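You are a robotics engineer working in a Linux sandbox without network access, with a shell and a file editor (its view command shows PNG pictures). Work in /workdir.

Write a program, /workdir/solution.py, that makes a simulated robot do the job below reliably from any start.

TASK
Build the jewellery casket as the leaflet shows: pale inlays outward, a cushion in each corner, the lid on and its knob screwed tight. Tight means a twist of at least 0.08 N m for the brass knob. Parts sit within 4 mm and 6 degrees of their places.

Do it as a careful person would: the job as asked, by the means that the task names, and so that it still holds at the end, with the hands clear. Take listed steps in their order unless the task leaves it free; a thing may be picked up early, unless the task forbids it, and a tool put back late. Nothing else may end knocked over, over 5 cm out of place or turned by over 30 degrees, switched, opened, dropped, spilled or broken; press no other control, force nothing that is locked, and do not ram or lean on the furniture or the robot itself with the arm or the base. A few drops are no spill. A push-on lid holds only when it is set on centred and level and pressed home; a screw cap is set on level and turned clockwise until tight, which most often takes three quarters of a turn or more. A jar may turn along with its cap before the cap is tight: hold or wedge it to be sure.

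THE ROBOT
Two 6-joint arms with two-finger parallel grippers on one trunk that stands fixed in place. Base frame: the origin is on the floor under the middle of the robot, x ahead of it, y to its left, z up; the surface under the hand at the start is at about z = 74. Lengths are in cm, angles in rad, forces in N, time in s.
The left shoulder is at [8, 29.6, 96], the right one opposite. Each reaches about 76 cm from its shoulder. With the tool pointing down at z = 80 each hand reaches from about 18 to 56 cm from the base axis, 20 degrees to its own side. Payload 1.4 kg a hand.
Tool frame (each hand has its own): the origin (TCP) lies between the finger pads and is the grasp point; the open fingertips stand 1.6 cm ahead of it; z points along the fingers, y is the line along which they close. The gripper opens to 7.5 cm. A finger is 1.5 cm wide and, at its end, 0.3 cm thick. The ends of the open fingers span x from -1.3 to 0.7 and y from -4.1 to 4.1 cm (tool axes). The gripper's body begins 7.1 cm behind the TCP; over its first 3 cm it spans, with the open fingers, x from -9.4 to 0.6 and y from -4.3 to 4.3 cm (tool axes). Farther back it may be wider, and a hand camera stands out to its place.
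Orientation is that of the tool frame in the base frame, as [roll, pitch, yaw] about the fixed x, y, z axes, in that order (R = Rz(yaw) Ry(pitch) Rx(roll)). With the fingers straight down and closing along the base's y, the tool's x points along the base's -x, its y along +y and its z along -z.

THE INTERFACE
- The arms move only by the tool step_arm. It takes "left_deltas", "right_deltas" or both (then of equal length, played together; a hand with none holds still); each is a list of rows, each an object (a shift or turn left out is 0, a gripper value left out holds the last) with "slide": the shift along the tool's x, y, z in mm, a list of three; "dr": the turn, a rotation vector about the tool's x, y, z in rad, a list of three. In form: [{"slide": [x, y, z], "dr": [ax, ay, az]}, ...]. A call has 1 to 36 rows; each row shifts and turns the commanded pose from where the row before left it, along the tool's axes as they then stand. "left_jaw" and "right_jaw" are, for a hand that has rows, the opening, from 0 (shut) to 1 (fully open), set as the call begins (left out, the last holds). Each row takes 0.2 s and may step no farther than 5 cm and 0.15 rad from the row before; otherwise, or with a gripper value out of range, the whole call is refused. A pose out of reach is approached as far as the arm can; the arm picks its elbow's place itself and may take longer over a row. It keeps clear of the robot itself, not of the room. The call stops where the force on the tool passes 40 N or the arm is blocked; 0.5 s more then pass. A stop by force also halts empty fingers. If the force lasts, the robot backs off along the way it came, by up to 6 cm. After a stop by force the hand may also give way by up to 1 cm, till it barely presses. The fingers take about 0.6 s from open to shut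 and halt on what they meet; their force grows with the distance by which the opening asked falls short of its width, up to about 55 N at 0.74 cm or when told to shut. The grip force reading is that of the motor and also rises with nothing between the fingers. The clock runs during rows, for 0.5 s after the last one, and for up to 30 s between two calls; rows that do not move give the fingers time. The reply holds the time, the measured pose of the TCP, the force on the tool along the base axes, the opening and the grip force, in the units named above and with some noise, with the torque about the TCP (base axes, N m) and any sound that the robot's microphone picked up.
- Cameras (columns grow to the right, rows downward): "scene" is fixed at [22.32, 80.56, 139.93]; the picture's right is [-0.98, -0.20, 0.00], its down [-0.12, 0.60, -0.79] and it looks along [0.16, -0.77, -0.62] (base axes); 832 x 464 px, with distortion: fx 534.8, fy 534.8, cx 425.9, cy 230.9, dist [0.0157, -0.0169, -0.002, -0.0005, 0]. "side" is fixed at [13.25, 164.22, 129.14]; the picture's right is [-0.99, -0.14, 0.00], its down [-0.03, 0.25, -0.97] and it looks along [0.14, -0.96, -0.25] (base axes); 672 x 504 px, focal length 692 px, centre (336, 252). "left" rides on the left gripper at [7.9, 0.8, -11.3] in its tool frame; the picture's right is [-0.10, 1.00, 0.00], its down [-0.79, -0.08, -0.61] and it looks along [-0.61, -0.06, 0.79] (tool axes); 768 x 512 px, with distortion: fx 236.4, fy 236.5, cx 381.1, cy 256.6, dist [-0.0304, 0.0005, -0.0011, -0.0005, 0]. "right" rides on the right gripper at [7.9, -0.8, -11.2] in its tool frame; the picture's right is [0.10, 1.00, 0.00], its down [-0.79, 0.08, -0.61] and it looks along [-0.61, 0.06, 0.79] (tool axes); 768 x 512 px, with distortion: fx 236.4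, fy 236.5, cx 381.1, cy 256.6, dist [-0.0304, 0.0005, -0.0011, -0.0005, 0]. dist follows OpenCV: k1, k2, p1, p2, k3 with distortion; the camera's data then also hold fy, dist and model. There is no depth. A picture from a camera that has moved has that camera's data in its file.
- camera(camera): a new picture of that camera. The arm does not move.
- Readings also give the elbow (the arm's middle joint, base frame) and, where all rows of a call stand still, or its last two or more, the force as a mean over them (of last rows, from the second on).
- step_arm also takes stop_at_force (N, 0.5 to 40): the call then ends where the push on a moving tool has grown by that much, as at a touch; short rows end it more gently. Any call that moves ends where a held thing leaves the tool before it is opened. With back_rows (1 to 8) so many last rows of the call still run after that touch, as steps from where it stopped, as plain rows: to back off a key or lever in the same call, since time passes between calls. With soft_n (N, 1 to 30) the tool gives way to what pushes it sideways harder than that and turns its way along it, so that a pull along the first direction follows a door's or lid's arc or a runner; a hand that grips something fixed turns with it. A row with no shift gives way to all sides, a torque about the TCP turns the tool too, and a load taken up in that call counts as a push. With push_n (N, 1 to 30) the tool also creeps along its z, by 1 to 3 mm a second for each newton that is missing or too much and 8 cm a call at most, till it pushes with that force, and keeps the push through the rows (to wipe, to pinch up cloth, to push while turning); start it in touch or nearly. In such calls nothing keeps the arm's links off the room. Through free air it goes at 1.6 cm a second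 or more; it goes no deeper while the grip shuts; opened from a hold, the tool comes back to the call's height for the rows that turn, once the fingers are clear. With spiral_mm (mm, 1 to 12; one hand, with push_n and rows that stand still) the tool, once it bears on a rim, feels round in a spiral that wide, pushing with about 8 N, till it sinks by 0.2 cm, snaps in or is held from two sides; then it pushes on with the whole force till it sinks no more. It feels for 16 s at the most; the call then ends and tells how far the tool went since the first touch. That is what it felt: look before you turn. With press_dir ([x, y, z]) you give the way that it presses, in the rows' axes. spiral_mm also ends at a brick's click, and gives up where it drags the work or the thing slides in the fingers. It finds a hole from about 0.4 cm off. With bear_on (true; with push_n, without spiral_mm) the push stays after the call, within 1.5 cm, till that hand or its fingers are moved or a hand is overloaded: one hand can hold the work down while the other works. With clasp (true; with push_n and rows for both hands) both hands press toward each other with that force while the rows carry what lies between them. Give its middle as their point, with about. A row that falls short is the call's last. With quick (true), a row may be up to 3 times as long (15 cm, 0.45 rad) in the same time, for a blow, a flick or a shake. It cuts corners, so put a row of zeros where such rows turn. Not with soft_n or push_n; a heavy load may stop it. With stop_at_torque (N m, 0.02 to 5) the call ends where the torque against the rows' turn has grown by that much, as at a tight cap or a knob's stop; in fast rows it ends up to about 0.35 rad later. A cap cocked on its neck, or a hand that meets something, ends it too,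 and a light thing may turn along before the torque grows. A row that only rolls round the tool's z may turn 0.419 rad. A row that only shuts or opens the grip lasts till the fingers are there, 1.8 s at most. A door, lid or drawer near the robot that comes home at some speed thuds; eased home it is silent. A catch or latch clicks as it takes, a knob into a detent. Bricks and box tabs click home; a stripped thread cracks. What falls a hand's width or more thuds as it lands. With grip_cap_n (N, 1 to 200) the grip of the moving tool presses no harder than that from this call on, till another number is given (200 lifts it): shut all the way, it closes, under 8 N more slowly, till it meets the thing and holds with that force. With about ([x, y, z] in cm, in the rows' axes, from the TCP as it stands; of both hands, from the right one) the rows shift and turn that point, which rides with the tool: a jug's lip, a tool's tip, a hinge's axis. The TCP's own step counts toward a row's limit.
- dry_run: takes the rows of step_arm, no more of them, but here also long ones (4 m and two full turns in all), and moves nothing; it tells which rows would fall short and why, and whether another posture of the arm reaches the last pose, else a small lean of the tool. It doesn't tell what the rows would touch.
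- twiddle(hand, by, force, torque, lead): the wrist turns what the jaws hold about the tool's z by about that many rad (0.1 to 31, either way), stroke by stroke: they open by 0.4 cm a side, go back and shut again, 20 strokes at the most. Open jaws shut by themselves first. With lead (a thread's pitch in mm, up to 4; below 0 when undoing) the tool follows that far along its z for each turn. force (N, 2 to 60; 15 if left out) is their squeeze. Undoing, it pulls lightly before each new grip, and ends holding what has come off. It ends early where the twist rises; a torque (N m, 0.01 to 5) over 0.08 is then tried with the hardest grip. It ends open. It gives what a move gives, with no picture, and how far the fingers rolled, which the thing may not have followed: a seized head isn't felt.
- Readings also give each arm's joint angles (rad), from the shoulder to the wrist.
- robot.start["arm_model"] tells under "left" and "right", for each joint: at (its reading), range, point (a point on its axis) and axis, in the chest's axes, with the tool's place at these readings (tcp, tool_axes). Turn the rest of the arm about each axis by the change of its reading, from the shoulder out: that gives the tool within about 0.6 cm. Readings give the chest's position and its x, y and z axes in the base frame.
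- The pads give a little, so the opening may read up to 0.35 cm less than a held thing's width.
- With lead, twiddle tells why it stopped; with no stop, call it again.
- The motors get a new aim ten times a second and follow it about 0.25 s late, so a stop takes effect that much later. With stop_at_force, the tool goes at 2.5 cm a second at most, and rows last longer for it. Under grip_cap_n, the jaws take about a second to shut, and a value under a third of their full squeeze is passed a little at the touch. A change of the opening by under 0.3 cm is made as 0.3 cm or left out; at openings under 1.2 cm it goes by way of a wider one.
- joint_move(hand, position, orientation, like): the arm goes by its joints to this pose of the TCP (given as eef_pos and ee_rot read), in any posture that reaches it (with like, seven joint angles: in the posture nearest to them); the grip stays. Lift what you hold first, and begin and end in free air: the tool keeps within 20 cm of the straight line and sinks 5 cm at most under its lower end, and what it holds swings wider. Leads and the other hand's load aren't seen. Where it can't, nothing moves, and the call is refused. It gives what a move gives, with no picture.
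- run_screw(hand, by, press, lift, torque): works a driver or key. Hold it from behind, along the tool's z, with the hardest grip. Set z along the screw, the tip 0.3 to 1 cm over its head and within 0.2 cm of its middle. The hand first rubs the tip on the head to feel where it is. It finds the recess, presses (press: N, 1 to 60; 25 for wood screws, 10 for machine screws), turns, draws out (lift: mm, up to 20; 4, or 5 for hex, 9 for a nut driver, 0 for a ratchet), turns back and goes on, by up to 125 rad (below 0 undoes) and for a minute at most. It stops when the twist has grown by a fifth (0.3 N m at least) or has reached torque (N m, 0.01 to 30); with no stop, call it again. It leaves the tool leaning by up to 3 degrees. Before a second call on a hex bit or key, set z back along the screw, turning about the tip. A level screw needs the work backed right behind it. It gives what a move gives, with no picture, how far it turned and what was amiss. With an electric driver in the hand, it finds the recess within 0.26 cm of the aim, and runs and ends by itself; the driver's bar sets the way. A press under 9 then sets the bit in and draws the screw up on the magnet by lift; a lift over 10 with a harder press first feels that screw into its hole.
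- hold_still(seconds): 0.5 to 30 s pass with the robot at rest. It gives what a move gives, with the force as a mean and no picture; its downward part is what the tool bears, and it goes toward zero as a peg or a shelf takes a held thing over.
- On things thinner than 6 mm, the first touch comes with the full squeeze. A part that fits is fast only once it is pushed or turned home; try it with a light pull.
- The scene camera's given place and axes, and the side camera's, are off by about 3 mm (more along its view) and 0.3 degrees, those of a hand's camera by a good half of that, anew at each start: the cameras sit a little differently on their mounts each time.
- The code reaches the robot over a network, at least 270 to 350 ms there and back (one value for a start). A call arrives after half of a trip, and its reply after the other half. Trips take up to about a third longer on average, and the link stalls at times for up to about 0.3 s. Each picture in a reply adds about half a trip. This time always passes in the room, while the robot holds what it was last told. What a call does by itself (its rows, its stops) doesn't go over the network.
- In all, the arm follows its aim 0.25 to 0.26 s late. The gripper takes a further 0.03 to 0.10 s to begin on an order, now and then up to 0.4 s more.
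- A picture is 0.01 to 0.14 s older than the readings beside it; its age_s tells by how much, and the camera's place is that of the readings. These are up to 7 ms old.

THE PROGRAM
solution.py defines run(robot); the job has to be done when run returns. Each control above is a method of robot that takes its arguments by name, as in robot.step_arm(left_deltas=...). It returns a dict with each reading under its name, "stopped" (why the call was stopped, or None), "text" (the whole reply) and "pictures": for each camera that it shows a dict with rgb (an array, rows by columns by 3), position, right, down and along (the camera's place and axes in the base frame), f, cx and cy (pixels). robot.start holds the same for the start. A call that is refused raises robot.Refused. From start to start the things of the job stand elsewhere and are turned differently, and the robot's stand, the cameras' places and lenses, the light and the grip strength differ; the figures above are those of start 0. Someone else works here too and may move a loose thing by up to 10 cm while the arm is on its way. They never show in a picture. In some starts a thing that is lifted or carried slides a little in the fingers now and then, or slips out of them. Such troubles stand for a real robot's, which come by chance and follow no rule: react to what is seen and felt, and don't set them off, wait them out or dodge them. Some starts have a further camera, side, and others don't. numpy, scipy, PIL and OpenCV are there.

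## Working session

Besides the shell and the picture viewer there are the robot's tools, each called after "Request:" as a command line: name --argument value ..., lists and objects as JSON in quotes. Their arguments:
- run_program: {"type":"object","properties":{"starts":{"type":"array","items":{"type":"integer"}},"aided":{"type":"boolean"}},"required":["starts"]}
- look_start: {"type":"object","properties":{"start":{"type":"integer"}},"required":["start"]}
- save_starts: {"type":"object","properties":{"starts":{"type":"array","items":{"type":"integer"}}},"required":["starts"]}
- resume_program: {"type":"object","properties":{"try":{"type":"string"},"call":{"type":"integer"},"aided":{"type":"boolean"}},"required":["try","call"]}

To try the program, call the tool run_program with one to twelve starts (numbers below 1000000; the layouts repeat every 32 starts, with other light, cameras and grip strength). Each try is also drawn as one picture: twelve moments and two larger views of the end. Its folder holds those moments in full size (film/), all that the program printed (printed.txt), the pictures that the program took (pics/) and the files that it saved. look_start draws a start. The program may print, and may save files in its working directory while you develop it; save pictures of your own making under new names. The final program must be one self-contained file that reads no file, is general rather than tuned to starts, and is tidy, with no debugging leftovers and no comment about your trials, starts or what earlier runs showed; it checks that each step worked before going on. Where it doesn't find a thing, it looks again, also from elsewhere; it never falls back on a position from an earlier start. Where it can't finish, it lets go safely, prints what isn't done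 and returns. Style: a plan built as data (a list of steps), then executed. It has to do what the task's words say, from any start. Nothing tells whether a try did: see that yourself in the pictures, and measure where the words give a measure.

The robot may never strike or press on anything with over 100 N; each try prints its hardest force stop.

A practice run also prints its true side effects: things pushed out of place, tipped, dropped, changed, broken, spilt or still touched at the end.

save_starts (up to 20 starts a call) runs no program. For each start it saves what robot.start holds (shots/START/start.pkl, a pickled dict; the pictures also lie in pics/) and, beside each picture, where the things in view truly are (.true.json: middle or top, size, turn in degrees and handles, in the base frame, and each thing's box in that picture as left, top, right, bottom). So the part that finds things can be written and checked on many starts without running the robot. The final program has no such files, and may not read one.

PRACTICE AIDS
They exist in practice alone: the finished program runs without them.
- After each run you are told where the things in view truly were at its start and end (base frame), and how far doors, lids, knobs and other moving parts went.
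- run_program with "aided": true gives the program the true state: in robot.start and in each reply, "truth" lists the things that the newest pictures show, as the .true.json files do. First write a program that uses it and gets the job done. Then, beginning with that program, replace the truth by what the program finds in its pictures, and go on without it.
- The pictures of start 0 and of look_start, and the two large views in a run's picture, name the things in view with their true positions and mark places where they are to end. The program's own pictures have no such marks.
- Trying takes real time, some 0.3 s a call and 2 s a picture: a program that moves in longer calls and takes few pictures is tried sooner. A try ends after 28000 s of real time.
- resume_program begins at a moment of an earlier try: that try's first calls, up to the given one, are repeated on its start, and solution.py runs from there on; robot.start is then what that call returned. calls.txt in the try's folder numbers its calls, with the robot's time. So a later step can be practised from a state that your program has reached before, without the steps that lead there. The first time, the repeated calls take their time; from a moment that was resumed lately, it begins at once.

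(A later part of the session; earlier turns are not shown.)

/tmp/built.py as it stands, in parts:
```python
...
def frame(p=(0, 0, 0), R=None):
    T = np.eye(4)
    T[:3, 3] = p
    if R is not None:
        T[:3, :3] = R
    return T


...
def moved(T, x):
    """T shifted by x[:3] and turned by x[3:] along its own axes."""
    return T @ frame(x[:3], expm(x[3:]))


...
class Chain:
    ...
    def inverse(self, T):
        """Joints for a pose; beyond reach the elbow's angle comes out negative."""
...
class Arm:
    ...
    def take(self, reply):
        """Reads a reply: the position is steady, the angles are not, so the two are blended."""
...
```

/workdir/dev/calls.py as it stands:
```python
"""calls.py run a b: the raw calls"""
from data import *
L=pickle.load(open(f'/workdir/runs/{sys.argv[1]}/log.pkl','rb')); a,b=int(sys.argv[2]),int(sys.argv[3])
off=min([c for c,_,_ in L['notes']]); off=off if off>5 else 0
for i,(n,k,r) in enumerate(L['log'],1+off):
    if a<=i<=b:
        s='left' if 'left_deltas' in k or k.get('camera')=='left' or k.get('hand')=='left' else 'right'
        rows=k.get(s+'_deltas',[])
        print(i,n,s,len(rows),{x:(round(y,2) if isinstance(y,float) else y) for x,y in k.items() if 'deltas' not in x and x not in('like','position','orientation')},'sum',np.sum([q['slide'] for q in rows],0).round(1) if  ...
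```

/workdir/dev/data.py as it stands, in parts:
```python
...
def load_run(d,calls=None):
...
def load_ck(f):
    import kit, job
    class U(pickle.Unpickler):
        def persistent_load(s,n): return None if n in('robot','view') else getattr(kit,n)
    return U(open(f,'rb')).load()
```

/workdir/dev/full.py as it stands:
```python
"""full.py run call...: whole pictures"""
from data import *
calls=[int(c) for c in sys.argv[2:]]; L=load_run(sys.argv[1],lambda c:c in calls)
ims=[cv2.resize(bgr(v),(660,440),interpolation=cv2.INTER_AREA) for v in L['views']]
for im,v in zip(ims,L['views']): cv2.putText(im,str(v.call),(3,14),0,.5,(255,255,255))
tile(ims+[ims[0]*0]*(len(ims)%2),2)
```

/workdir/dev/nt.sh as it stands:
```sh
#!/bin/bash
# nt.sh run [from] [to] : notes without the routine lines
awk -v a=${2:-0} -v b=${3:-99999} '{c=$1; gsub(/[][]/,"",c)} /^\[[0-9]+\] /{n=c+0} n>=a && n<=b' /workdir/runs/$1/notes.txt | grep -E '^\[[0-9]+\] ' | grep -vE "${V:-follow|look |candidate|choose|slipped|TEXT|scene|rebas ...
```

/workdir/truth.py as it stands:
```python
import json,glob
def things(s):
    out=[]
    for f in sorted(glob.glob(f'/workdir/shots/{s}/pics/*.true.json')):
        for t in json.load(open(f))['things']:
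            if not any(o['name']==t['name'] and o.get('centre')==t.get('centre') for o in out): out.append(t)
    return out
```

View /workdir/v/a.png

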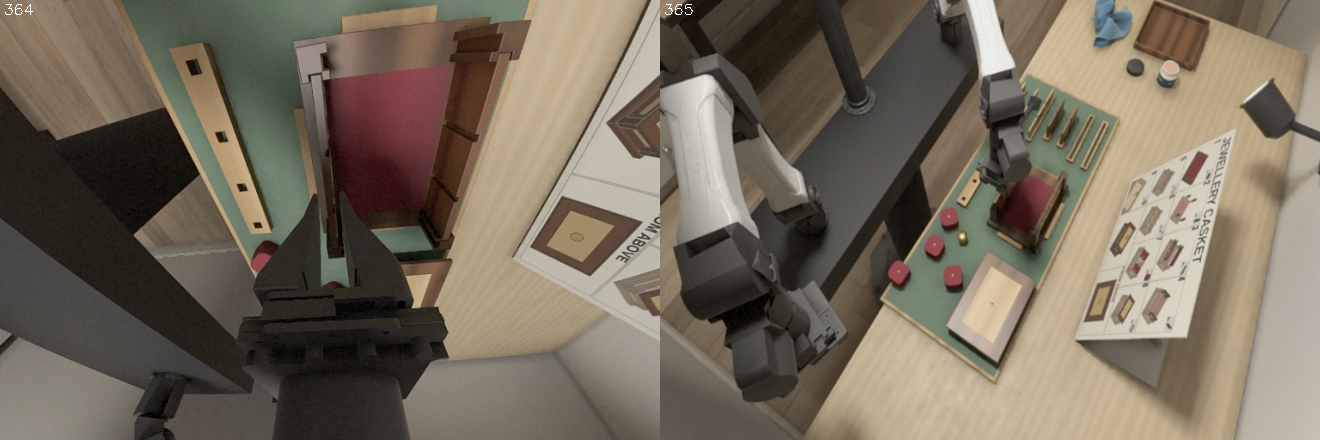

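```bash
cd /workdir/dev; sed -n 200,300p ../src/see.py; cat data.py
```

```text
    sigma is how far it may be from the prior along and about its own axes, as six numbers or as a
    root of their covariance. Gives the share of edge points that match, and how many do.
    """
    prior = thing.T if prior is None else prior
    root = np.linalg.inv(np.diag(sigma) if np.ndim(sigma) == 1 else sigma)
    if wanted[0].shape is KNOB:
        return align_brass(thing, views, bodies, root, prior)
    return align_edges(thing, views, lambda view: visible_edges(view, bodies, wanted), root, reaches, prior)


def align_edges(thing, views, edges, root, reaches, prior):
    """Does the work of align, given a function that tells the edges that a view should show."""
    def misses(T):
        out = []
        for view, (P, normal, at) in zip(views, found):
            to_camera = inv(T) if thing is view else inv(view.T) @ T @ inv(start)
            out.append(((view.pixels(apply(to_camera, P)) - at) * normal).sum(1))
        return np.concatenate(out)

    for reach in reaches:
        start, found, weight = thing.T, [], []
        for view in views:
            P, normal, step = edges(view)
            at, w = find_edges(view, P, normal, step, reach)
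            found.append((P, normal, at))
            weight.append(w)
        weight = np.concatenate([[], *weight])
        if weight.sum() < 4:
            return 0., 0
        for scale in (reach / 2, reach / 3, reach / 5, max(reach / 8, 0.4)):
            r = misses(thing.T)
            J = np.stack([(misses(moved(thing.T, 1e-4 * d)) - r) / 1e-4 for d in np.eye(6)], 1)
            w = weight / (1 + (r / scale) ** 2) ** 2 / max(scale, 0.7) ** 2
            off = twist(np.eye(4), inv(prior) @ thing.T)
            thing.T = moved(thing.T, -np.linalg.solve(J.T @ (J * w[:, None]) + root.T @ root,
                                                      J.T @ (w * r) + root.T @ root @ off))
    matched = (np.abs(misses(thing.T)) < 1) & (weight > 0)
    return matched.mean(), matched.sum()


def agreement(body, views, bodies, shifts=np.zeros((1, 3))):
    """For each shift, how many more of a body's edge points the views bear out than not; and how many they show."""
    total, count = np.zeros(len(shifts)), 0
    for view in views:
        P, normal, step = visible_edges(view, bodies, [body], 1.5)
        if len(P):
            tones = tones_across(view, body, P, normal, shifts)
            rise = ((tones[:, :, 2:] - tones[:, :, :2]) * unit(step)[:, None]).sum(3).max(2)
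            total += (np.clip(rise / (0.6 * np.linalg.norm(step, axis=1).clip(0, 0.6)), -0.3, 1) - 0.45).sum(1)
            count += len(P)
    return total, count


def merit(body, views, bodies):
    """About 0.3 for a body that is where the views show it, and below zero for one that is not."""
    score, count = agreement(body, views, bodies)
    return score[0] / (count + 20)


def best_fit(body, views, bodies, starts, shifts, sigma, tries=3):
    """Fits a body from the most promising of some poses, each tried with all the shifts; gives its merit."""
    tried, fits = [], []
    for body.T in starts:
        scores, _ = agreement(body, views, bodies, shifts)
        tried.append((scores.max(), shifted(body.T, shifts[scores.argmax()])))
    for _, body.T in sorted(tried, key=lambda fit: -fit[0])[:tries]:
        align(body, views, bodies, [body], sigma, (5, 3, 2))
        fits.append((agreement(body, views, bodies)[0], body.T))
    body.T = max(fits, key=lambda fit: fit[0])[1]
    return merit(body, views, bodies)


def felt_and_velvet(view):
    """How green and how red each pixel is, each from 0 to 1."""
    r, g, b = np.moveaxis(np.log(cv2.GaussianBlur(view.colours, (0, 0), 1.2) + 6), -1, 0)
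    return np.dstack([np.minimum(g - r + 0.03, g - b - 0.05) / 0.08, (r - 2 * g + b - 0.5) / 0.2]).clip(0, 1)


def aim_roughly(view, bodies, span=0.14):
    """Turns the camera till felt and velvet lie where the picture has them."""
    uv = grid(np.arange(4, view.w, 9), np.arange(4, view.h, 9))
    rays = view.rays(uv[~view.mask[uv[:, 1], uv[:, 0]]].astype(float))
    length, mat, _, _ = cast(bodies, view.T[:3, 3], rays)
    known = (mat != UNKNOWN) & (length < 90)
    if known.sum() < 50:
        return
    P = (view.T[:3, 3] + length[:, None] * rays)[known]
    want = np.stack([np.where(mat[known] == FELT, 1, -1), np.where(mat[known] == VELVET, 2, -1)], 1)
    maps = np.dstack([cv2.GaussianBlur(felt_and_velvet(view), (0, 0), 3), np.ones((view.h, view.w))])
    maps[view.mask] = 0
    maps = np.pad(maps[1:-1, 1:-1], ((1, 1), (1, 1), (0, 0))).astype(np.float32)

    def score(T):
        m = view.sample(view.pixels(apply(inv(T), P))[None], maps)[0]
        return ((2 * m[:, :2] - m[:, 2:]) * want).sum() / max(m[:, 2].sum(), 0.7 * len(P))

    for step, n in ((span / 3, 3), (span / 7, 1), (span / 14, 1)):
        turns = grid(*[np.arange(-n, n + 1) * step] * 3)
        view.T = max((moved(view.T, np.r_[0, 0, 0, turn]) for turn in turns), key=score)
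from dbg import *
from hand import *
import glob,os,sys,json
sys.path.insert(0,'/workdir')
from truth import things
STATE['quiet']=True
def load_pic(f):
    c=json.load(open(f[:-4]+'.json')); c['rgb']=cv2.imread(f)[...,::-1].copy(); return c
def load_run(d,calls=None):
    L=pickle.load(open(f'/workdir/runs/{d}/log.pkl','rb')); views=[]
    files=[f for f in sorted(glob.glob(f'/workdir/runs/{d}/pics/*.png'),key=lambda f:int(os.path.basename(f).split('_')[0]))]
    first=os.path.basename(files[0]).split('_')[0]; files=[f for f in files if os.path.basename(f).split('_')[0]!=first]
    for c,a,k in L['notes']:
        if ('pic' in k or 'shot' in k) and (calls is None or calls(c)):
            v=View(k['pic'] if 'pic' in k else load_pic(files[k['shot']-1])); v.T=k['T']; m=k['mask'] if 'pic' in k else np.frombuffer(zlib.decompress(k['mask']),np.uint8)
            v.mask=np.unpackbits(m)[:v.h*v.w].reshape(v.h,v.w)>0; v.call=c; v.what=a; v.k=k; views.append(v)
    L['views']=views; return L
def true_base(s):
    lid=[x for x in things(s%32) if x['name']=='casket lid'][0]['centre']; return np.array([lid[0]-3.7,lid[1]+25,0])
def bgr(v): return (255*(v.rgb/255)**.7).astype(np.uint8)[...,::-1].copy()
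def bench_of(L): return find_bench(View(L['start']['pictures']['scene']))
def true_loose(s,S):
    """True things expressed in the frame in which the run saw the bench (upright ones only are exact)."""
    M=S@frame(-true_base(s)); out=[]
    for t in things(s%32):
        if t['name']=='corner post': out.append(('post',M@frame(t['centre'],rz(t['yaw']*DEG)),t))
        if 'cushion' in t['name']: out.append(('cushion',M@frame(t['centre'],rz(t['yaw']*DEG)),t))
    return out
RUNS=[d for d in sorted(os.listdir('/workdir/runs')) if d[:3] in('009','010')]
def crop(v,P,cm=9,W=220,gamma=.8):
    C=apply(inv(v.T),P); c=v.project(P); s=W/(cm*v.f[0]/max(C[2],1))
    im=cv2.warpAffine(v.rgb.astype(np.float32),np.array([[s,0,W/2-s*c[0]],[0,s,W/2-s*c[1]]]),(W,W),flags=cv2.INTER_CUBIC)
    return (255*(im.clip(0,255)/255)**gamma).astype(np.uint8)[...,::-1].copy()
def load_ck(f):
    import kit, job
    class U(pickle.Unpickler):
        def persistent_load(s,n): return None if n in('robot','view') else getattr(kit,n)
    return U(open(f,'rb')).load()
```

```bash
cd /workdir/dev; ./nt.sh 032_start3036 380 425 | grep -v "jaw\|sink"; echo; V="follow|candidate|choose|scene|pose$" ./nt.sh 032_start3016 305 336; python calls.py 032_start3016 320 330 | cut -c1-260
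```

```text
[381] nudged 1.4 1.2 0.8 0.4 hover 6.329
[383] landed wish [-0.03 0.02 -0.02] seen [-1.77 -2.26 -7.85 -1.74 1.16 -0.01] read [-1.42 -3.48 -7.79]
[388] pushed 0.0
[388] sunk 0 -0.022 [0.07 0.4 -0.02 -0.24 -0.05 0.24]
[394] left short panel -0.025 49 [-0.09 -0.05 -0.01 0.05 -0. 0.51] gain 11.091 [-1.58 2.94 8.4 2.02 0.01 -0.52]
[394] TROUBLE the short panel has not gone all the way down
[395] CHECKPOINT short panel
[395] move left [46.42 17.49 80.04] [46.58 17.29 76.7] True 0.0 tool [0. -10. 1.46]
[399] inspect short panel True 0.139 [0. 0. 0.] 22 [-0.01 -0.14 -0. 0.32 -0.01 0.36]
[401] inspect short panel True -0.028 [0. 0. 0.] 26 [-0. 0.01 0. -0.03 0.01 -0.29]
[402] nudged 0.5 hover 1.816
[409] held 0.198 [0.46 0.22 0.17 0.28 0.07 0.52]
[412] held 0.19 [0.03 0.1 0.05 0.13 -0.03 0.07]
[412] insert short panel lean 0.0 q [-0.3 0.59 1.19 1.17 0.03 -0.37]
[415] held 0.134 [-0.03 0.04 0.04 0.08 -0.07 -0.02]
[415] aim post [-0.25 0.41 -0.15 0.34] -0.04
[422] nudged 2.0 1.5 1.4 1.1 1.1 1.0 1.0 0.5 hover 8.215
[424] landed wish [-0.03 0.02 -0.02] seen [0.61 1.87 8.21 0.04 0.07 0.01] read [0.42 1.45 6.83]
[425] pushed -0.008

[305] tracked 0.866 584 [-2.17 -16.94 0. 0. 0. -2.79] S [46.06 -1.81] -2.91
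[305] CHECKPOINT long panel
[305] move left [51.4 22.45 77.6] [51.65 -2.09 76.7] True 0.0 tool [0. 20. 87.09]
[307] rebase [-1.67 1.09 -1.73 -1.03 -0.07 1.38]
[310] look left 0.86 612 [-0.18 0.72 -0.23 -0.21 0.06 0.05]
[310] inspect long panel True 0.12 [0. 0. 0.] 37 [0.03 -0.15 -0. 0.01 0.17 0.31]
[312] look left 0.86 668 [0.75 -0.42 0.31 -0.05 -0.06 0.06]
[312] inspect long panel True 0.137 [0. 0. 0.] 40 [0.04 0.07 0. 0. 0.08 -0.17]
[313] nudged 0.9 hover -0.938
[314] look left 0.82 613 [-0.04 0.26 0.15 0. 0.04 -0.11]
[315] jaw 0 200 -> 0.61 52.8
[319] look left 0.86 586 [0.38 -0.57 0.04 -0.12 -0.01 0.04]
[320] held 0.309 [-0.02 -0.31 0.03 -0.02 -0.06 -0.23]
[323] TROUBLE the left arm did not arrive
[325] rebase [0.88 4.67 -8.98 4.95 0. -0.36]
[329] look left 0.9 350 [1.37 0.04 -1.17 -0.09 -0.11 0.04]
[330] held 0.417 [-0.06 0.03 0.02 -0.05 -0.04 0.15]
[330] TROUBLE the left arm cannot reach that far
[335] look left 0.91 354 [-0.06 -0.24 -0.11 -0.02 0.02 0.01]
[336] held 0.39 [-0.09 -0.02 0.02 -0.06 -0.06 0.03]
[336] TROUBLE the left arm cannot reach that far
320 camera right 0 {'camera': 'scene'} sum  pos None F None gap None 
321 dry_run left 34 {} sum [ -31.8 -230.9    9.4] pos None F None gap None 
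322 step_arm left 36 {} sum [ -32.1 -230.7    9.4] pos [51.41, -1.81, 89.86] F [-6.3, 2.7, -0.4] gap 0.61 
323 step_arm left 1 {} sum [-4.3 -0.5  3.5] pos [51.39, -1.81, 89.43] F [-5.9, 3.4, 0.4] gap 0.61 
324 step_arm left 1 {} sum [  2.9  -2.3 -15.2] pos [51.44, -1.7, 89.4] F [0.5, 0.4, -1.1] gap 0.61 
325 joint_move left 0 {'hand': 'left'} sum  pos [51.51, -1.68, 89.4] F [-5.8, 1.8, -1.5] gap 0.61 
326 dry_run left 35 {} sum [90.7 96.7 82.4] pos None F None gap None 
327 step_arm left 36 {} sum [90.2 96.7 82.4] pos [35.8, 0.52, 81.55] F [-6.5, 8.8, 1.0] gap 0.61 
328 step_arm left 2 {} sum [ 3.2 -0.8 -3.9] pos [35.84, 0.5, 81.57] F [-7.0, 11.2, 0.1] gap 0.61 
329 camera left 0 {'camera': 'left'} sum  pos None F None gap None 
330 camera right 0 {'camera': 'scene'} sum  pos None F None gap None 
```

```bash
cd /workdir/dev; cat ../src/arm.py
```

```text
from contextlib import suppress
from geom import *

# ---------------------------------------------------------------- the arms

# How far each joint's command leads its reading while it turns up, and while it turns down (rad).
LEAD_UP = np.array([0.008, 0.023, 0.0135, 0.0115, 0.0115, 0.014])
LEAD_DOWN = np.array([-0.008, -0.031, -0.018, -0.012, -0.011, -0.014])
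STIFFNESS = np.array([8000, 8000, 8000, 1000, 1000, 1000])
BACKLASH = np.array([0.0033, 0.001, 0.001, 0.001, 0.003, 0.0015])
PLAY = BACKLASH * (1, 0, 0, 0, 1, 1)
# The joints that are nudged; a jolt of the command turns each by a share of what it has beyond its bite.
LIGHT = np.array([0, 3, 4, 5])
BITE, JOLT_SHARE = np.array([0.018, 0.018, 0.021, 0.015]), np.array([0.48, 0.42, 0.36, 0.42])


class Chain:
    """Closed-form kinematics of one arm: swing, shoulder, elbow, wrist pitch, wrist lean and roll."""

    def __init__(self, model, chest):
        points, axes = np.array(model['point']) + chest, np.array(model['axis'])
        tool = frame(np.array(model['tcp']) + chest, np.array(model['tool_axes']).T)
        wrist = points[5] + axes[5] * ((points[6] - points[5]) @ axes[5])
        self.base = np.r_[points[0, :2], points[1, 2]]
        self.offset = np.linalg.norm((points[1] - points[0])[:2])
        self.links = np.linalg.norm(np.diff([points[1], points[3], points[4], wrist], axis=0), axis=1)
        self.wrist = apply(inv(tool), wrist)
        self.q0, self.at = self.inverse(tool), np.delete(model['at'], 2)
        self.sign = np.sign((self.joints(self.q0)[1] * np.delete(axes, 2, 0)).sum(1))
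        span = np.delete(model['range'], 2, 0) - self.at[:, None]
        self.limits = np.sort(self.q0[:, None] + self.sign[:, None] * span, 1)

    def joints(self, q):
        """A point on each joint's axis, those axes, and the tool's pose."""
        swing, pitch = rz(q[0]), np.cumsum(q[1:4])
        steps = np.stack([self.links * np.sin(pitch), np.zeros(3), self.links * np.cos(pitch)], 1)
        points = self.base + np.cumsum(np.vstack([self.offset * X, steps]), 0) @ swing.T
        hand = swing @ ry(pitch[2] - np.pi)
        R = hand @ rx(q[4]) @ DOWN @ rz(q[5])
        return (np.vstack([self.base, points, points[3]]), np.array([Z, *[swing[:, 1]] * 3, hand[:, 0], R[:, 2]]),
                frame(points[3] - R @ self.wrist, R))

    def forward(self, q):
        return self.joints(q)[2]

    def jacobian(self, q, point=(0, 0, 0)):
        points, axes, T = self.joints(q)
        return np.hstack([np.cross(axes, apply(T, point) - points), axes]).T

    def inverse(self, T):
        """Joints for a pose; beyond reach the elbow's angle comes out negative."""
        wrist = apply(T, self.wrist) - self.base
        swing = np.arctan2(wrist[1], wrist[0])
        M = rz(-swing) @ T[:3, :3]
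        pitch, lean = np.arctan2(M[0, 2], M[2, 2]) % (2 * np.pi), np.arcsin(np.clip(M[1, 2], -1, 1))
        upper, fore, last = self.links
        out = np.hypot(*wrist[:2]) - self.offset - last * np.sin(pitch)
        up = wrist[2] - last * np.cos(pitch)
        bend = (out * out + up * up - upper ** 2 - fore ** 2) / (2 * upper * fore)
        elbow = np.arccos(max(bend, -1)) if bend <= 1 else -np.sqrt(2 * (bend - 1))
        shoulder = np.arctan2(out, up) - np.arctan2(fore * np.sin(elbow), upper + fore * np.cos(elbow))
        roll = heading((ry(pitch - np.pi) @ rx(lean) @ DOWN).T @ M)
        return np.array([swing, shoulder, elbow, pitch - shoulder - elbow, lean, roll])


class Calibration:
    """Learns from the hand's camera where the tool truly is for given joint readings."""

    # Joint offsets, tool shift, stand shift, backlash, sag, stand tilt, joint gains.
    SIGMA = np.repeat([0.05, 1.0, 0.7, 0.001, 0.01, 0.005, 0.01], [6, 3, 3, 6, 5, 2, 6])
    WEIGHT = np.repeat([12., 250.], 3)
    TYPICAL = np.array([0, 0.8, 1.3, 1.0, 0, 0])

    def __init__(self, chain):
        self.chain, self.theta = chain, np.zeros(len(self.SIGMA))
        self.sights, self.latest = [], None

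    def features(self, q, slack):
        J, T, pitch = self.chain.jacobian(q), self.chain.forward(q), np.sin(np.cumsum(q[1:4]))
        ahead, aside, _ = T[:3, 2] @ rz(q[0])
        sag = J[:, [1, 1, 2, 3, 4]] * (pitch[0], pitch[1], pitch[1], 0.3 * pitch[2] + 0.7 * ahead, aside)
        T = twisted(T, -J @ (slack * PLAY))
        return T, np.hstack([J, np.vstack([T[:3, :3], np.zeros((3, 3))]), np.eye(6)[:, :3], J * slack, sag,
                             np.eye(6)[:, 3:5], J * (q - self.TYPICAL)]) * self.SIGMA

    def tool(self, q, slack):
        T, F = self.features(q, slack)
        error = F @ self.theta
        if self.latest is not None:
            where, rest = self.latest
            distance, angle = apart(where, T)
            error = error + rest * np.exp(-(distance / 12) ** 2 - (angle / 0.5) ** 2)
        return twisted(T, error)

    def learn(self, q, slack, true):
        T, F = self.features(q, slack)
        error = twist(T, true)
        self.sights = [s for s in self.sights if (np.array(apart(s[0], T)) > (1.0, 0.1)).any()]
        self.sights.append((T, F * self.WEIGHT[:, None], error * self.WEIGHT))
        A, y = np.vstack([s[1] for s in self.sights]), np.concatenate([s[2] for s in self.sights])
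        self.theta = np.linalg.solve(A.T @ A + np.eye(A.shape[1]), A.T @ y)
        self.latest = T, error - F @ self.theta


class Arm:
    """One arm: keeps track of its command and moves the tool by its true pose."""

    def __init__(self, robot, side):
        self.robot, self.side = robot, side
        self.chain = Chain(robot.start['arm_model'][side], np.array(robot.start['chest position']))
        self.calibration = Calibration(self.chain)
        self.q, self.slack, self.load = self.chain.q0, np.zeros(6), np.zeros(3)
        self.take(robot.start)
        self.command, self.aim, self.astray = self.q, self.chain.forward(self.q), False

    def take(self, reply):
        """Reads a reply: the position is steady, the angles are not, so the two are blended."""
        side, self.reply = self.side, reply
        self.read = frame(reply[side + '_eef_pos'], Rotation.from_euler('xyz', reply[side + '_ee_rot']).as_matrix())
        chain = self.chain
        q = chain.q0 + chain.sign * (np.delete(reply[side + '_joint angles'], 2) - chain.at)
        weight = np.repeat([1 / 0.006, 1 / 0.001], 3)
        A = np.vstack([chain.jacobian(q) * weight[:, None], np.eye(6) / 0.001])
        miss = np.r_[twist(chain.forward(q), self.read) * weight, np.zeros(6)]
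        self.turn_to(q + np.linalg.lstsq(A, miss, rcond=None)[0])
        self.gap, self.squeeze = reply[side + '_finger_gap'], reply[side + '_finger_force']
        self.force = np.array(reply[side + '_contact_force'])

    def turn_to(self, q):
        self.q, self.slack = q, np.clip(self.slack + (q - self.q) / BACKLASH, -1, 1)

    @property
    def tool(self):
        return self.calibration.tool(self.q, self.slack)

    def joints_for(self, T, slack=None, rounds=4):
        """The joint readings at which the tool truly is at T."""
        slack, q = self.slack if slack is None else slack, self.chain.inverse(T)
        for _ in range(rounds):
            q = self.chain.inverse(self.chain.forward(q) @ inv(self.calibration.tool(q, slack)) @ T)
        return q

    def effort(self, q, point, force):
        """How far the command must be ahead for a point of the tool to push with that force."""
        return force @ self.chain.jacobian(q, point)[:3] / STIFFNESS

    def lead(self, q, way):
        """How far the command must be ahead for each joint to turn that way; way 0 is at ease."""
        load = np.ones(6)
        load[1] = np.hypot(*(apply(self.chain.forward(q), self.chain.wrist) - self.chain.base)[:2]) / 45
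        friction = load * ((LEAD_UP + LEAD_DOWN) + (LEAD_UP - LEAD_DOWN) * np.clip(way, -1, 1)) / 2
        return friction + self.effort(q, (0, 0, 1.2), self.load)

    def rows(self, commands, step=4.8, turn=0.145):
        """The rows that take the tool's command through joint commands, and the pose where they leave it.

        The controller rounds each row, so the next one makes up for that.
        """
        rows, last = [], self.aim
        for q in commands:
            for T in between(last, self.chain.forward(q), step, turn):
                x = twist(np.eye(4), inv(last) @ T)
                x = np.r_[x[:3].round(2), x[3:].round(3)] * (np.abs(x).max() > 0.006 or np.abs(x[3:]).max() > 0.0006)
                rows.append({'slide': (10 * x[:3]).tolist(), 'dr': x[3:].tolist()})
                last = moved(last, x)
        return rows, last

    def permits(self, commands):
        """Whether the controller would play these commands in full."""
        rows, _ = self.rows(commands[::-1 - len(commands) // 36][::-1], 400, 7)
        return 'fall short' not in self.robot.dry_run(**{self.side + '_deltas': rows})['text']

    def send(self, commands, jaw=None, **options):
        """Plays joint commands; tells why they were cut short, if they were."""
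        rows, aim = self.rows(commands)
        if jaw is not None:
            options[self.side + '_jaw'] = float(np.clip(jaw / 7.5, 0, 1))
        for i in range(0, len(rows), 36):
            self.take(self.robot.step_arm(**{self.side + '_deltas': rows[i:i + 36]}, **options))
            if self.reply['stopped'] or 'out of reach' in self.reply['text']:
                self.command, self.aim, self.astray = self.q, self.chain.forward(self.q), True
                return self.reply['stopped'] or 'out of reach'
        self.command, self.aim = commands[-1], aim
        return None

    def rebase(self):
        """Makes the command known again, which a stop or many rows leave in doubt; to be done in free air."""
        q = self.q + self.lead(self.q, 0)
        T = self.chain.forward(q)
        with suppress(self.robot.Refused):
            self.take(self.robot.joint_move(hand=self.side, position=T[:3, 3].tolist(), like=self.reply[self.side + '_joint angles'],
                                            orientation=Rotation.from_matrix(T[:3, :3]).as_euler('xyz').tolist()))
            note('rebase', (self.q + self.lead(self.q, 0) - q) * 1e3)  # dev
            self.command, self.aim, self.astray = q, T, False
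```

```bash
cd /workdir/dev; python - <<'E'
from data import *
L=load_run('032_start3016',lambda c:False)
for c,a,k in L['notes']:
    if 318<=c<=336 and a[0]=='follow': print(c,a,k['q'],k['got'],k['F'])
for c in (322,323,328): print(L['log'][c-1][2]['text'][-900:]); print()
J=load_ck('/workdir/runs/032_start3016/ck0305.pkl'); print(J['hands'][0].chain.limits.T)
E
python full.py 032_start3016 319 329
```

```text
318 ('follow', 'left', 9, 'q err', array([  1.,  14., -19.,  12.,   1.,   5.])) [-0.364  1.017  0.565  1.693  0.316  1.283] [-0.363  1.031  0.546  1.705  0.317  1.288] [-0.8 -0.9 -4.1]
323 ('follow', 'left', 32, 'q err', array([ -2., -40.,   1.,   6.,   6.,   1.])) [-0.451  1.057  0.507  1.451 -0.301 -1.94 ] [-0.452  1.017  0.508  1.456 -0.295 -1.939] [-5.9  3.4  0.4]
324 ('follow', 'left', 1, 'q err', array([ 2., -2.,  6., -4.,  1.,  0.])) [-0.452  1.017  0.508  1.456 -0.295 -1.939] [-0.45   1.015  0.514  1.453 -0.294 -1.939] [ 0.5  0.4 -1.1]
328 ('follow', 'left', 33, 'q err', array([-4.,  1., -3., -3., -4.,  2.])) [-0.926  1.153  0.575  1.701  0.212  0.719] [-0.929  1.153  0.572  1.698  0.208  0.721] [-7.  11.2  0.1]
332 ('follow', 'left', 11, 'q err', array([ 3.,  4., -7., 10., -2.,  2.])) [-0.925  0.903  0.69   1.687  0.206  0.721] [-0.921  0.907  0.683  1.697  0.203  0.723] [  7.4 -10.7   0.4]
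334 ('follow', 'left', 9, 'q err', array([-3., -7.,  4., -3., -2., -5.])) [-0.926  1.152  0.574  1.707  0.21   0.714] [-0.93   1.145  0.578  1.704  0.209  0.708] [-5.7 10.6 -0.7]
time_s: 558.9
left_eef_pos: [51.41, -1.81, 89.86]
left_ee_rot: [-3.088, -0.334, -1.688]
left_contact_force: [-6.3, 2.7, -0.4]
left_torque: [0.11, -0.03, -0.07]
left_finger_gap: 0.61
left_finger_force: 52.9
left_joint angles: [0.452, 1.007, 0.0, 0.75, 1.216, 1.276, 1.941]
left_elbow: [27.9, 19.4, 110.1]
right_eef_pos: [26.7, -47.58, 100.26]
right_ee_rot: [-3.112, -0.002, 2.855]
right_contact_force: [0.4, 0.1, -0.7]
right_torque: [-0.05, 0.02, 0.05]
right_finger_gap: 6.23
right_finger_force: 0.0
right_joint angles: [-0.632, 0.147, 0.0, 1.578, 1.407, 1.6, -0.346]
right_elbow: [10.71, -33.5, 122.11]
left joints allow a turn about the tool's z of: [0.349, 0.0]
chest position: [-0.01, -0.01, 96.0]
chest axes: [[1.0, 0.0, 0.0], [0.0, 1.0, 0.0], [0.0, 0.0, 1.0]]

time_s: 560.0
left_eef_pos: [51.39, -1.81, 89.43]
left_ee_rot: [-3.096, -0.33, -1.686]
left_contact_force: [-5.9, 3.4, 0.4]
left_torque: [0.05, -0.01, -0.03]
left_finger_gap: 0.61
left_finger_force: 52.8
left_joint angles: [0.452, 1.018, 0.0, 0.749, 1.216, 1.276, 1.939]
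left_elbow: [28.01, 19.3, 109.91]
right_eef_pos: [26.7, -47.58, 100.26]
right_ee_rot: [-3.112, 0.0, 2.855]
right_contact_force: [0.3, -0.6, -0.4]
right_torque: [-0.07, 0.02, -0.02]
right_finger_gap: 6.23
right_finger_force: 0.1
right_joint angles: [-0.632, 0.147, 0.0, 1.578, 1.407, 1.6, -0.346]
right_elbow: [10.71, -33.5, 122.11]
left joints allow a turn about the tool's z of: [0.349, 0.0]
chest position: [-0.01, -0.01, 96.0]
chest axes: [[1.0, 0.0, 0.0], [0.0, 1.0, 0.0], [0.0, 0.0, 1.0]]

time_s: 572.0
left_eef_pos: [35.84, 0.5, 81.57]
left_ee_rot: [-3.105, -0.347, 1.456]
left_contact_force: [-7.0, 11.2, 0.1]
left_torque: [-0.07, 0.01, 0.05]
left_finger_gap: 0.61
left_finger_force: 53.1
left_joint angles: [0.93, 1.154, 0.0, 0.812, 1.457, 1.778, -0.721]
left_elbow: [21.6, 8.98, 106.71]
right_eef_pos: [26.7, -47.59, 100.27]
right_ee_rot: [-3.112, 0.0, 2.855]
right_contact_force: [1.1, 0.3, -0.4]
right_torque: [-0.08, 0.01, 0.01]
right_finger_gap: 6.23
right_finger_force: 0.1
right_joint angles: [-0.632, 0.147, 0.0, 1.578, 1.407, 1.599, -0.346]
right_elbow: [10.71, -33.5, 122.11]
left joints allow a turn about the tool's z of: [1.222, -0.698]
chest position: [-0.01, -0.01, 96.0]
chest axes: [[1.0, 0.0, 0.0], [0.0, 1.0, 0.0], [0.0, 0.0, 1.0]]

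[[-3.02  -1.536 -0.205 -1.296 -1.536 -2.06 ]
 [ 2.583  2.059  2.814  1.776  1.536  2.059]]
```

View /workdir/v/a.png

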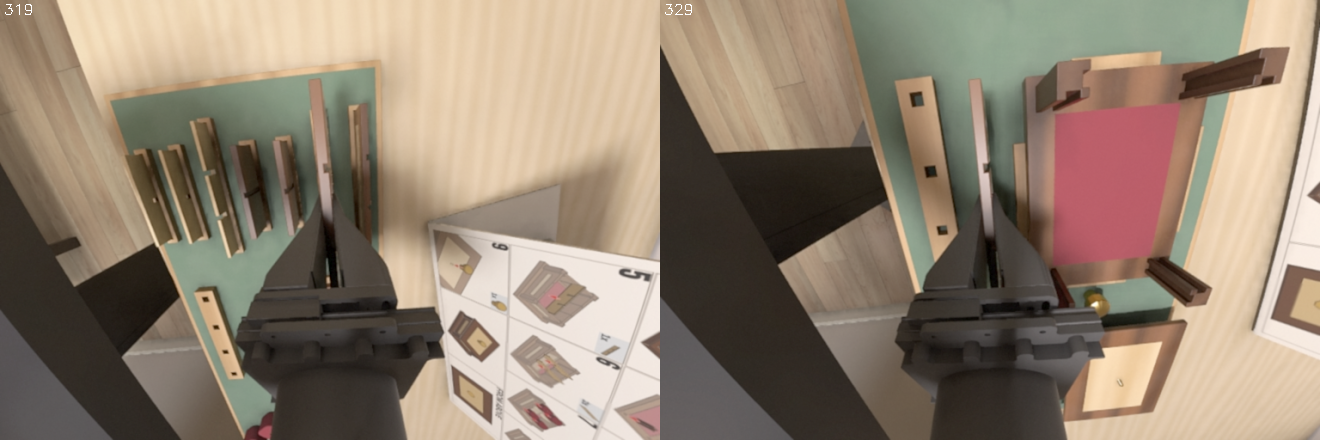

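```bash
cd /workdir/dev; python - <<'E'
from data import *
L=load_run('032_start3016',lambda c:False)
J=load_ck('/workdir/runs/032_start3016/ck0305.pkl'); h=J['hands'][0]; ch=h.chain
for i,(n,k,r) in enumerate(L['log'][305:336],306):
    if n=='joint_move' and k['hand']=='left': T=frame(k['position'],Rotation.from_euler('xyz',k['orientation']).as_matrix())
    if n=='step_arm' and 'left_deltas' in k and i>307:
        qs=[]
        for row in k['left_deltas']:
            T=moved(T,np.r_[np.array(row['slide'])/10,row['dr']]); qs.append(ch.inverse(T))
        h.take(r); print(i,len(qs),'cmd',qs[-1].round(3),'cmd-q',((qs[-1]-h.q)*1e3).round(),r['time_s'],r['left_contact_force'])
        if i==322:
            for q in qs[::3]+qs[-4:]: print('    ',q.round(3))
    if n=='dry_run': print(i,'DRY',r['text'][:300].replace('\n',' | '))
E
```

```text
306 DRY every row is in reach
308 DRY every row is in reach
309 30 cmd [-0.373  1.122  0.506  1.705  0.33   1.289] cmd-q [ -4.   8.  -3. -13.  15.   3.] 534.8 [-7.6, 4.7, -1.4]
311 7 cmd [-0.374  1.154  0.568  1.625  0.332  1.266] cmd-q [-0.  9.  9. -9. 13. -4.] 537.9 [-0.1, -0.4, 1.1]
313 8 cmd [-0.361  1.179  0.623  1.547  0.332  1.286] cmd-q [  4.   6.  13. -11.  12.   7.] 541.1 [-1.2, -1.5, 1.0]
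315 4 cmd [-0.361  1.179  0.623  1.547  0.332  1.286] cmd-q [ 4.  7. 10. -9. 12.  3.] 543.8 [1.8, -0.9, 2.2]
316 3 cmd [-0.364  1.116  0.571  1.61   0.323  1.283] cmd-q [  2. -35. -22.  20.   4.   2.] 545.2 [1.0, 1.0, -4.1]
317 DRY every row is in reach
318 11 cmd [-0.356  0.983  0.545  1.707  0.307  1.296] cmd-q [  7. -48.  -1.   2.  -9.   8.] 548.7 [-0.8, -0.9, -4.1]
321 DRY every row is in reach
322 36 cmd [-0.459  1.027  0.52   1.437 -0.315 -1.954] cmd-q [ -6.  19.   9. -19. -20. -14.] 558.9 [-6.3, 2.7, -0.4]
     [-0.363  1.026  0.519  1.725  0.319  1.288]
     [-0.383  0.996  0.528  1.705  0.257  1.014]
     [-0.389  0.938  0.564  1.668  0.216  0.797]
     [-0.397  1.008  0.457  1.729  0.153  0.472]
     [-0.405  0.981  0.458  1.707  0.09   0.147]
     [-0.414  0.989  0.424  1.689  0.028 -0.178]
     [-0.422  0.981  0.457  1.653 -0.035 -0.504]
     [-0.43   0.966  0.423  1.644 -0.098 -0.828]
     [-0.438  0.999  0.411  1.616 -0.161 -1.154]
     [-0.446  1.028  0.414  1.576 -0.224 -1.479]
     [-0.455  1.019  0.493  1.477 -0.286 -1.804]
     [-0.459  1.026  0.519  1.438 -0.314 -1.951]
     [-0.458  1.023  0.518  1.44  -0.312 -1.942]
     [-0.459  1.026  0.519  1.438 -0.314 -1.951]
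     [-0.459  1.027  0.52   1.437 -0.315 -1.954]
     [-0.459  1.027  0.52   1.437 -0.315 -1.954]
323 1 cmd [-0.455  1.038  0.513  1.442 -0.309 -1.947] cmd-q [ -2.  21.   5. -15. -14.  -7.] 560.0 [-5.9, 3.4, 0.4]
324 1 cmd [-0.452  1.01   0.506  1.453 -0.297 -1.94 ] cmd-q [-2. -5. -8.  1. -3. -1.] 561.0 [0.5, 0.4, -1.1]
326 DRY every row is in reach
327 36 cmd [-0.934  1.176  0.556  1.692  0.224  0.733] cmd-q [ -4.  24. -19.  -4.  17.  12.] 570.8 [-6.5, 8.8, 1.0]
328 2 cmd [-0.93   1.162  0.563  1.699  0.219  0.726] cmd-q [-0.  9. -9.  1. 11.  5.] 572.0 [-7.0, 11.2, 0.1]
331 DRY every row is in reach
332 13 cmd [-0.917  0.869  0.703  1.7    0.197  0.727] cmd-q [  5. -38.  20.   3.  -7.   4.] 577.3 [7.4, -10.7, 0.4]
333 DRY every row is in reach
334 13 cmd [-0.93   1.16   0.564  1.715  0.218  0.707] cmd-q [ -1.  15. -14.  12.   9.  -1.] 581.3 [-5.7, 10.6, -0.7]
```

```bash
cd /workdir/dev; ./nt.sh 032_start3039 590 815 | grep -v "jaw\|nudged\|aim\|pushed" | cut -c1-150
```

```text
[590] sink 0.148 0.775 [0.7 0.3 4.1]
[591] shaken 2 8.65 [-0.3 -0.68 8.65 -0. 0.02 0.05]
[593] sink -0.45 -0.067 [0.5 -1.7 3.9]
[594] shaken 3 -0.129 [-0.28 0.53 -0.13 -0.11 -0.18 0.13]
[594] sunk 13 -0.129 [-0.28 0.53 -0.13 -0.11 -0.18 0.13]
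[600] left short panel 0.316 101 [0.08 1.59 0.02 -0.18 -0.02 -0.03] gain 0.726 [-0.03 1.47 1.22 -1.01 -0.03 -0.51]
[600] CHECKPOINT short panel
[600] move left [46.57 27.52 77.6] [45.39 -4.96 76.7] True 0.0 tool [-0. -20. -2.43]
[605] inspect short panel True 0.273 [0. 0. 0.] 42 [0.16 0.33 -0. 0. 0.14 -0.19]
[607] inspect short panel True 0.138 [0. 0. 0.] 43 [0.18 0.12 -0. -0.01 -0.14 0.03]
[615] held 0.24 [-0.05 0.01 0.02 0.13 -0.01 0.26]
[619] held 0.181 [-0.24 -0.08 -0.15 0.07 0.03 0.02]
[619] insert short panel lean 0.0 q [-0.77 0.94 0.58 1.3 0.24 -0.76]
[622] held 0.1 [-0.17 -0.09 -0.16 0.04 -0.27 0.11]
[628] landed wish [-0.03 0.02 -0.02] seen [0.5 0.33 -2.92 0.3 -0.57 -0.15] read [0.38 0.37 -3.24]
[630] sink 2.559 2.494 [10.1 -11.3 0.1]
[631] sink 1.094 1.754 [0.7 -2.1 4.2]
[634] sink 1.135 1.694 [4.5 -6.1 8.5]
[635] sink 0.294 1.654 [2.9 -3.6 9.4]
[636] shaken 1 18.104 [-0.44 -1.69 18.1 -0.67 0.23 -0.16]
[638] sink 0.856 1.782 [5.5 -5.8 9.8]
[639] shaken 2 18.238 [-0.86 -1.73 18.24 -0.29 -0.06 -0.04]
[641] sink 0.922 1.756 [5.8 -7.5 8.9]
[642] shaken 3 18.251 [0.29 -1.65 18.25 -0.36 0.12 -0.09]
[644] sink 0.641 1.675 [4.2 -3.3 8.5]
[645] shaken 4 18.124 [-0.54 -1.46 18.12 -0.72 0.33 -0.29]
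[647] sink 0.724 1.743 [3.2 -4.8 9.]
[648] shaken 5 18.214 [-0.81 -1.83 18.21 -0.3 -0.07 -0.19]
[650] sink 0.821 1.664 [4.7 -6.8 8.6]
[651] shaken 6 18.138 [2.22 -1.18 18.14 -0.5 0.08 0.02]
[653] sink 0.995 1.789 [-0.1 -0.7 6.5]
[654] shaken 7 18.19 [-3.1 -1. 18.19 -0.56 0.28 0.07]
[656] sink 0.795 1.77 [5.3 -6.2 9.1]
[657] shaken 8 18.202 [0.74 -2.52 18.2 -0.31 0.11 -0.1]
[659] sink 0.796 1.681 [6.3 -6. 10.7]
[660] shaken 9 18.113 [0.88 -1.15 18.11 -0.61 0.07 -0.2]
[662] sink 1.085 1.756 [2. 0.1 8.]
[663] shaken 10 18.198 [-0.36 -2.05 18.2 -0.28 -0.17 0.04]
[665] sink 0.766 1.651 [5.9 -5.6 9.7]
[666] shaken 11 18.086 [3.9 -1.34 18.09 -0.42 -0.11 -0.03]
[668] sink 0.837 1.755 [1.4 0.8 7.1]
[669] shaken 12 18.07 [-1.5 -1.15 18.07 -0.78 0.3 0.09]
[671] sink 1.086 1.756 [6.4 -7.6 9.2]
[672] shaken 13 18.208 [-0.59 -3.39 18.21 -0.23 0.11 -0.21]
[674] sink 1.014 1.791 [4.4 -4.3 8.6]
[675] shaken 14 18.045 [1.31 -0.86 18.05 -0.64 0.43 0.05]
[675] sunk 0 18.045 [1.31 -0.86 18.05 -0.64 0.43 0.05]
[680] held 0.119 [-0.15 -0.06 -0.11 0. -0.2 0.03]
[691] landed wish [-0.11 0.01 0.08] seen [0.72 2.02 -6. 1.16 -0.54 0.02] read [1.16 1.78 -6.51]
[692] sink 3.051 3.106 [11.4 -10.3 0.]
[693] sink 1.706 1.815 [4.6 -4.5 5.5]
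[694] sink 0.415 1.626 [3. -2.7 9.]
[697] sink 0.859 1.761 [4.4 -5.2 8.7]
[698] shaken 1 18.254 [0.49 -1.18 18.25 -0.63 0.06 0.07]
[700] sink 1.006 1.746 [4.1 -4.1 8.2]
[701] shaken 2 18.434 [-0.25 -1.26 18.43 -0.34 -0.05 0.02]
[703] sink 0.665 1.717 [3.8 -4.9 8.9]
[704] shaken 3 18.283 [0.89 -1.53 18.28 -0.47 -0.08 -0.26]
[706] sink 1.1 1.793 [0.8 -1.2 5.2]
[707] shaken 4 18.203 [-2.39 -1.25 18.2 -0.91 0.46 0.04]
[709] sink 0.908 1.73 [1.2 -3.6 7.3]
[710] shaken 5 18.406 [-1.3 -1.34 18.41 -0.33 -0.13 -0.1]
[712] sink 0.845 1.645 [3.5 -5.8 9.2]
[713] shaken 6 18.076 [0.91 -0.97 18.08 -0.77 0.14 -0.08]
[715] sink 1.039 1.763 [6.3 -6.7 8.7]
[716] shaken 7 18.137 [-2.94 -1.08 18.14 -0.79 0.28 0.03]
[718] sink 1.09 1.769 [5.9 -6.9 9.1]
[719] shaken 8 18.337 [1.69 -2.13 18.34 -0.16 -0.1 -0.15]
[721] sink 0.856 1.641 [1.2 -2.4 8.5]
[722] shaken 9 17.96 [0.55 -0.52 17.96 -0.8 0.21 -0.06]
[724] sink 1.035 1.749 [-0.3 0.3 6.]
[725] shaken 10 18.317 [-0.94 -1.58 18.32 -0.3 -0.14 -0.03]
[727] sink 0.802 1.717 [1.9 -2.1 6.2]
[728] shaken 11 18.149 [2.44 -0.87 18.15 -0.41 -0.19 -0.12]
[730] sink 0.814 1.748 [0.9 -1.4 7.4]
[731] shaken 12 18.117 [-2.82 -0.34 18.12 -0.71 0.33 0.3]
[733] sink 1.027 1.734 [4.1 -3.4 8.5]
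[734] shaken 13 18.181 [-0.58 -3.53 18.18 -0.24 0.06 -0.01]
[736] sink 0.827 1.615 [3.1 -4. 7.9]
[737] shaken 14 17.94 [2.42 -0.43 17.94 -0.55 0.13 0.22]
[737] sunk 1 17.94 [2.42 -0.43 17.94 -0.55 0.13 0.22]
[739] TROUBLE the short panel does not go in
[744] held 0.404 [0.13 0.04 0.05 -0.04 -0.11 0.03]
[754] left short panel 0.335 95 [0.2 0.9 -0.02 -0. -0.03 0.44] gain 22.419 [-0.08 1.11 1.29 0. -0.41 0.45]
[754] CHECKPOINT short panel
[754] move left [44.82 16.68 77.6] [45.39 -4.96 76.7] True 0.0 tool [-0. -20. -2.43]
[758] inspect short panel True 0.35 [0. 0. 0.] 51 [-0.1 0.04 -0. -0.13 0. -0.06]
[760] inspect short panel True 0.287 [0. 0. 0.] 54 [-0.07 0.16 -0. 0.24 -0. 0.09]
[768] held 0.251 [-0.52 0.04 0.27 0.15 -0.29 0.03]
[772] held 0.147 [-0.06 -0.03 -0.12 0.05 -0.16 0.09]
[772] insert short panel lean 0.0 q [-0.78 0.94 0.58 1.31 0.24 -0.76]
[775] held 0.086 [-0. -0.06 -0.15 0.03 -0.1 0.12]
[783] landed wish [-0.03 0.02 -0.02] seen [2.7 2.71 -8.29 1.21 -1.33 -0.] read [2.4 2.97 -8.63]
[784] sink 2.847 2.696 [9.6 -11.7 0.]
[785] sink 1.296 1.857 [6.2 -7. 8.3]
[786] sink 0.457 1.67 [4.7 -6.2 11.3]
[789] sink 0.867 1.804 [3.9 -5.8 9.9]
[790] shaken 1 18.71 [1.19 0.99 18.71 0.01 -0.15 0.07]
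[792] sink 0.91 1.777 [4.8 -6.2 9.1]
[793] shaken 2 18.258 [-1.11 -0.28 18.26 -0.44 -0.14 -0.03]
[795] sink 1.264 1.814 [3.8 -4.1 6.6]
[796] sink 0.414 1.614 [5. -6.3 10.4]
[797] shaken 3 17.766 [1.05 -3.41 17.77 -0.92 0.08 -0.]
[799] sink 0.612 0.978 [0.7 -0.1 3.9]
[800] sink -0.422 0.838 [5.6 -4.2 9.3]
[801] shaken 4 9.067 [-0.51 1.22 9.07 -0.22 0.06 -0.23]
[803] sink 0.128 0.123 [-3.4 2.3 3.1]
[804] sink -0.45 0.097 [5.9 -7. 8.3]
[805] shaken 5 1.411 [-1.27 -1.51 1.41 -0.02 -0.14 0.01]
[805] sunk 0 1.411 [-1.27 -1.51 1.41 -0.02 -0.14 0.01]
[811] left short panel 0.125 86 [0.25 -0.32 0.03 -0.05 0.03 0.53] gain 6.839 [1.63 1.51 3.39 0.73 -0.8 1.29]
[811] CHECKPOINT long divider
[811] move left [37.98 27.89 76.8] [45.73 3.03 76.7] True 0.0 tool [0. -10. -92.43]
```

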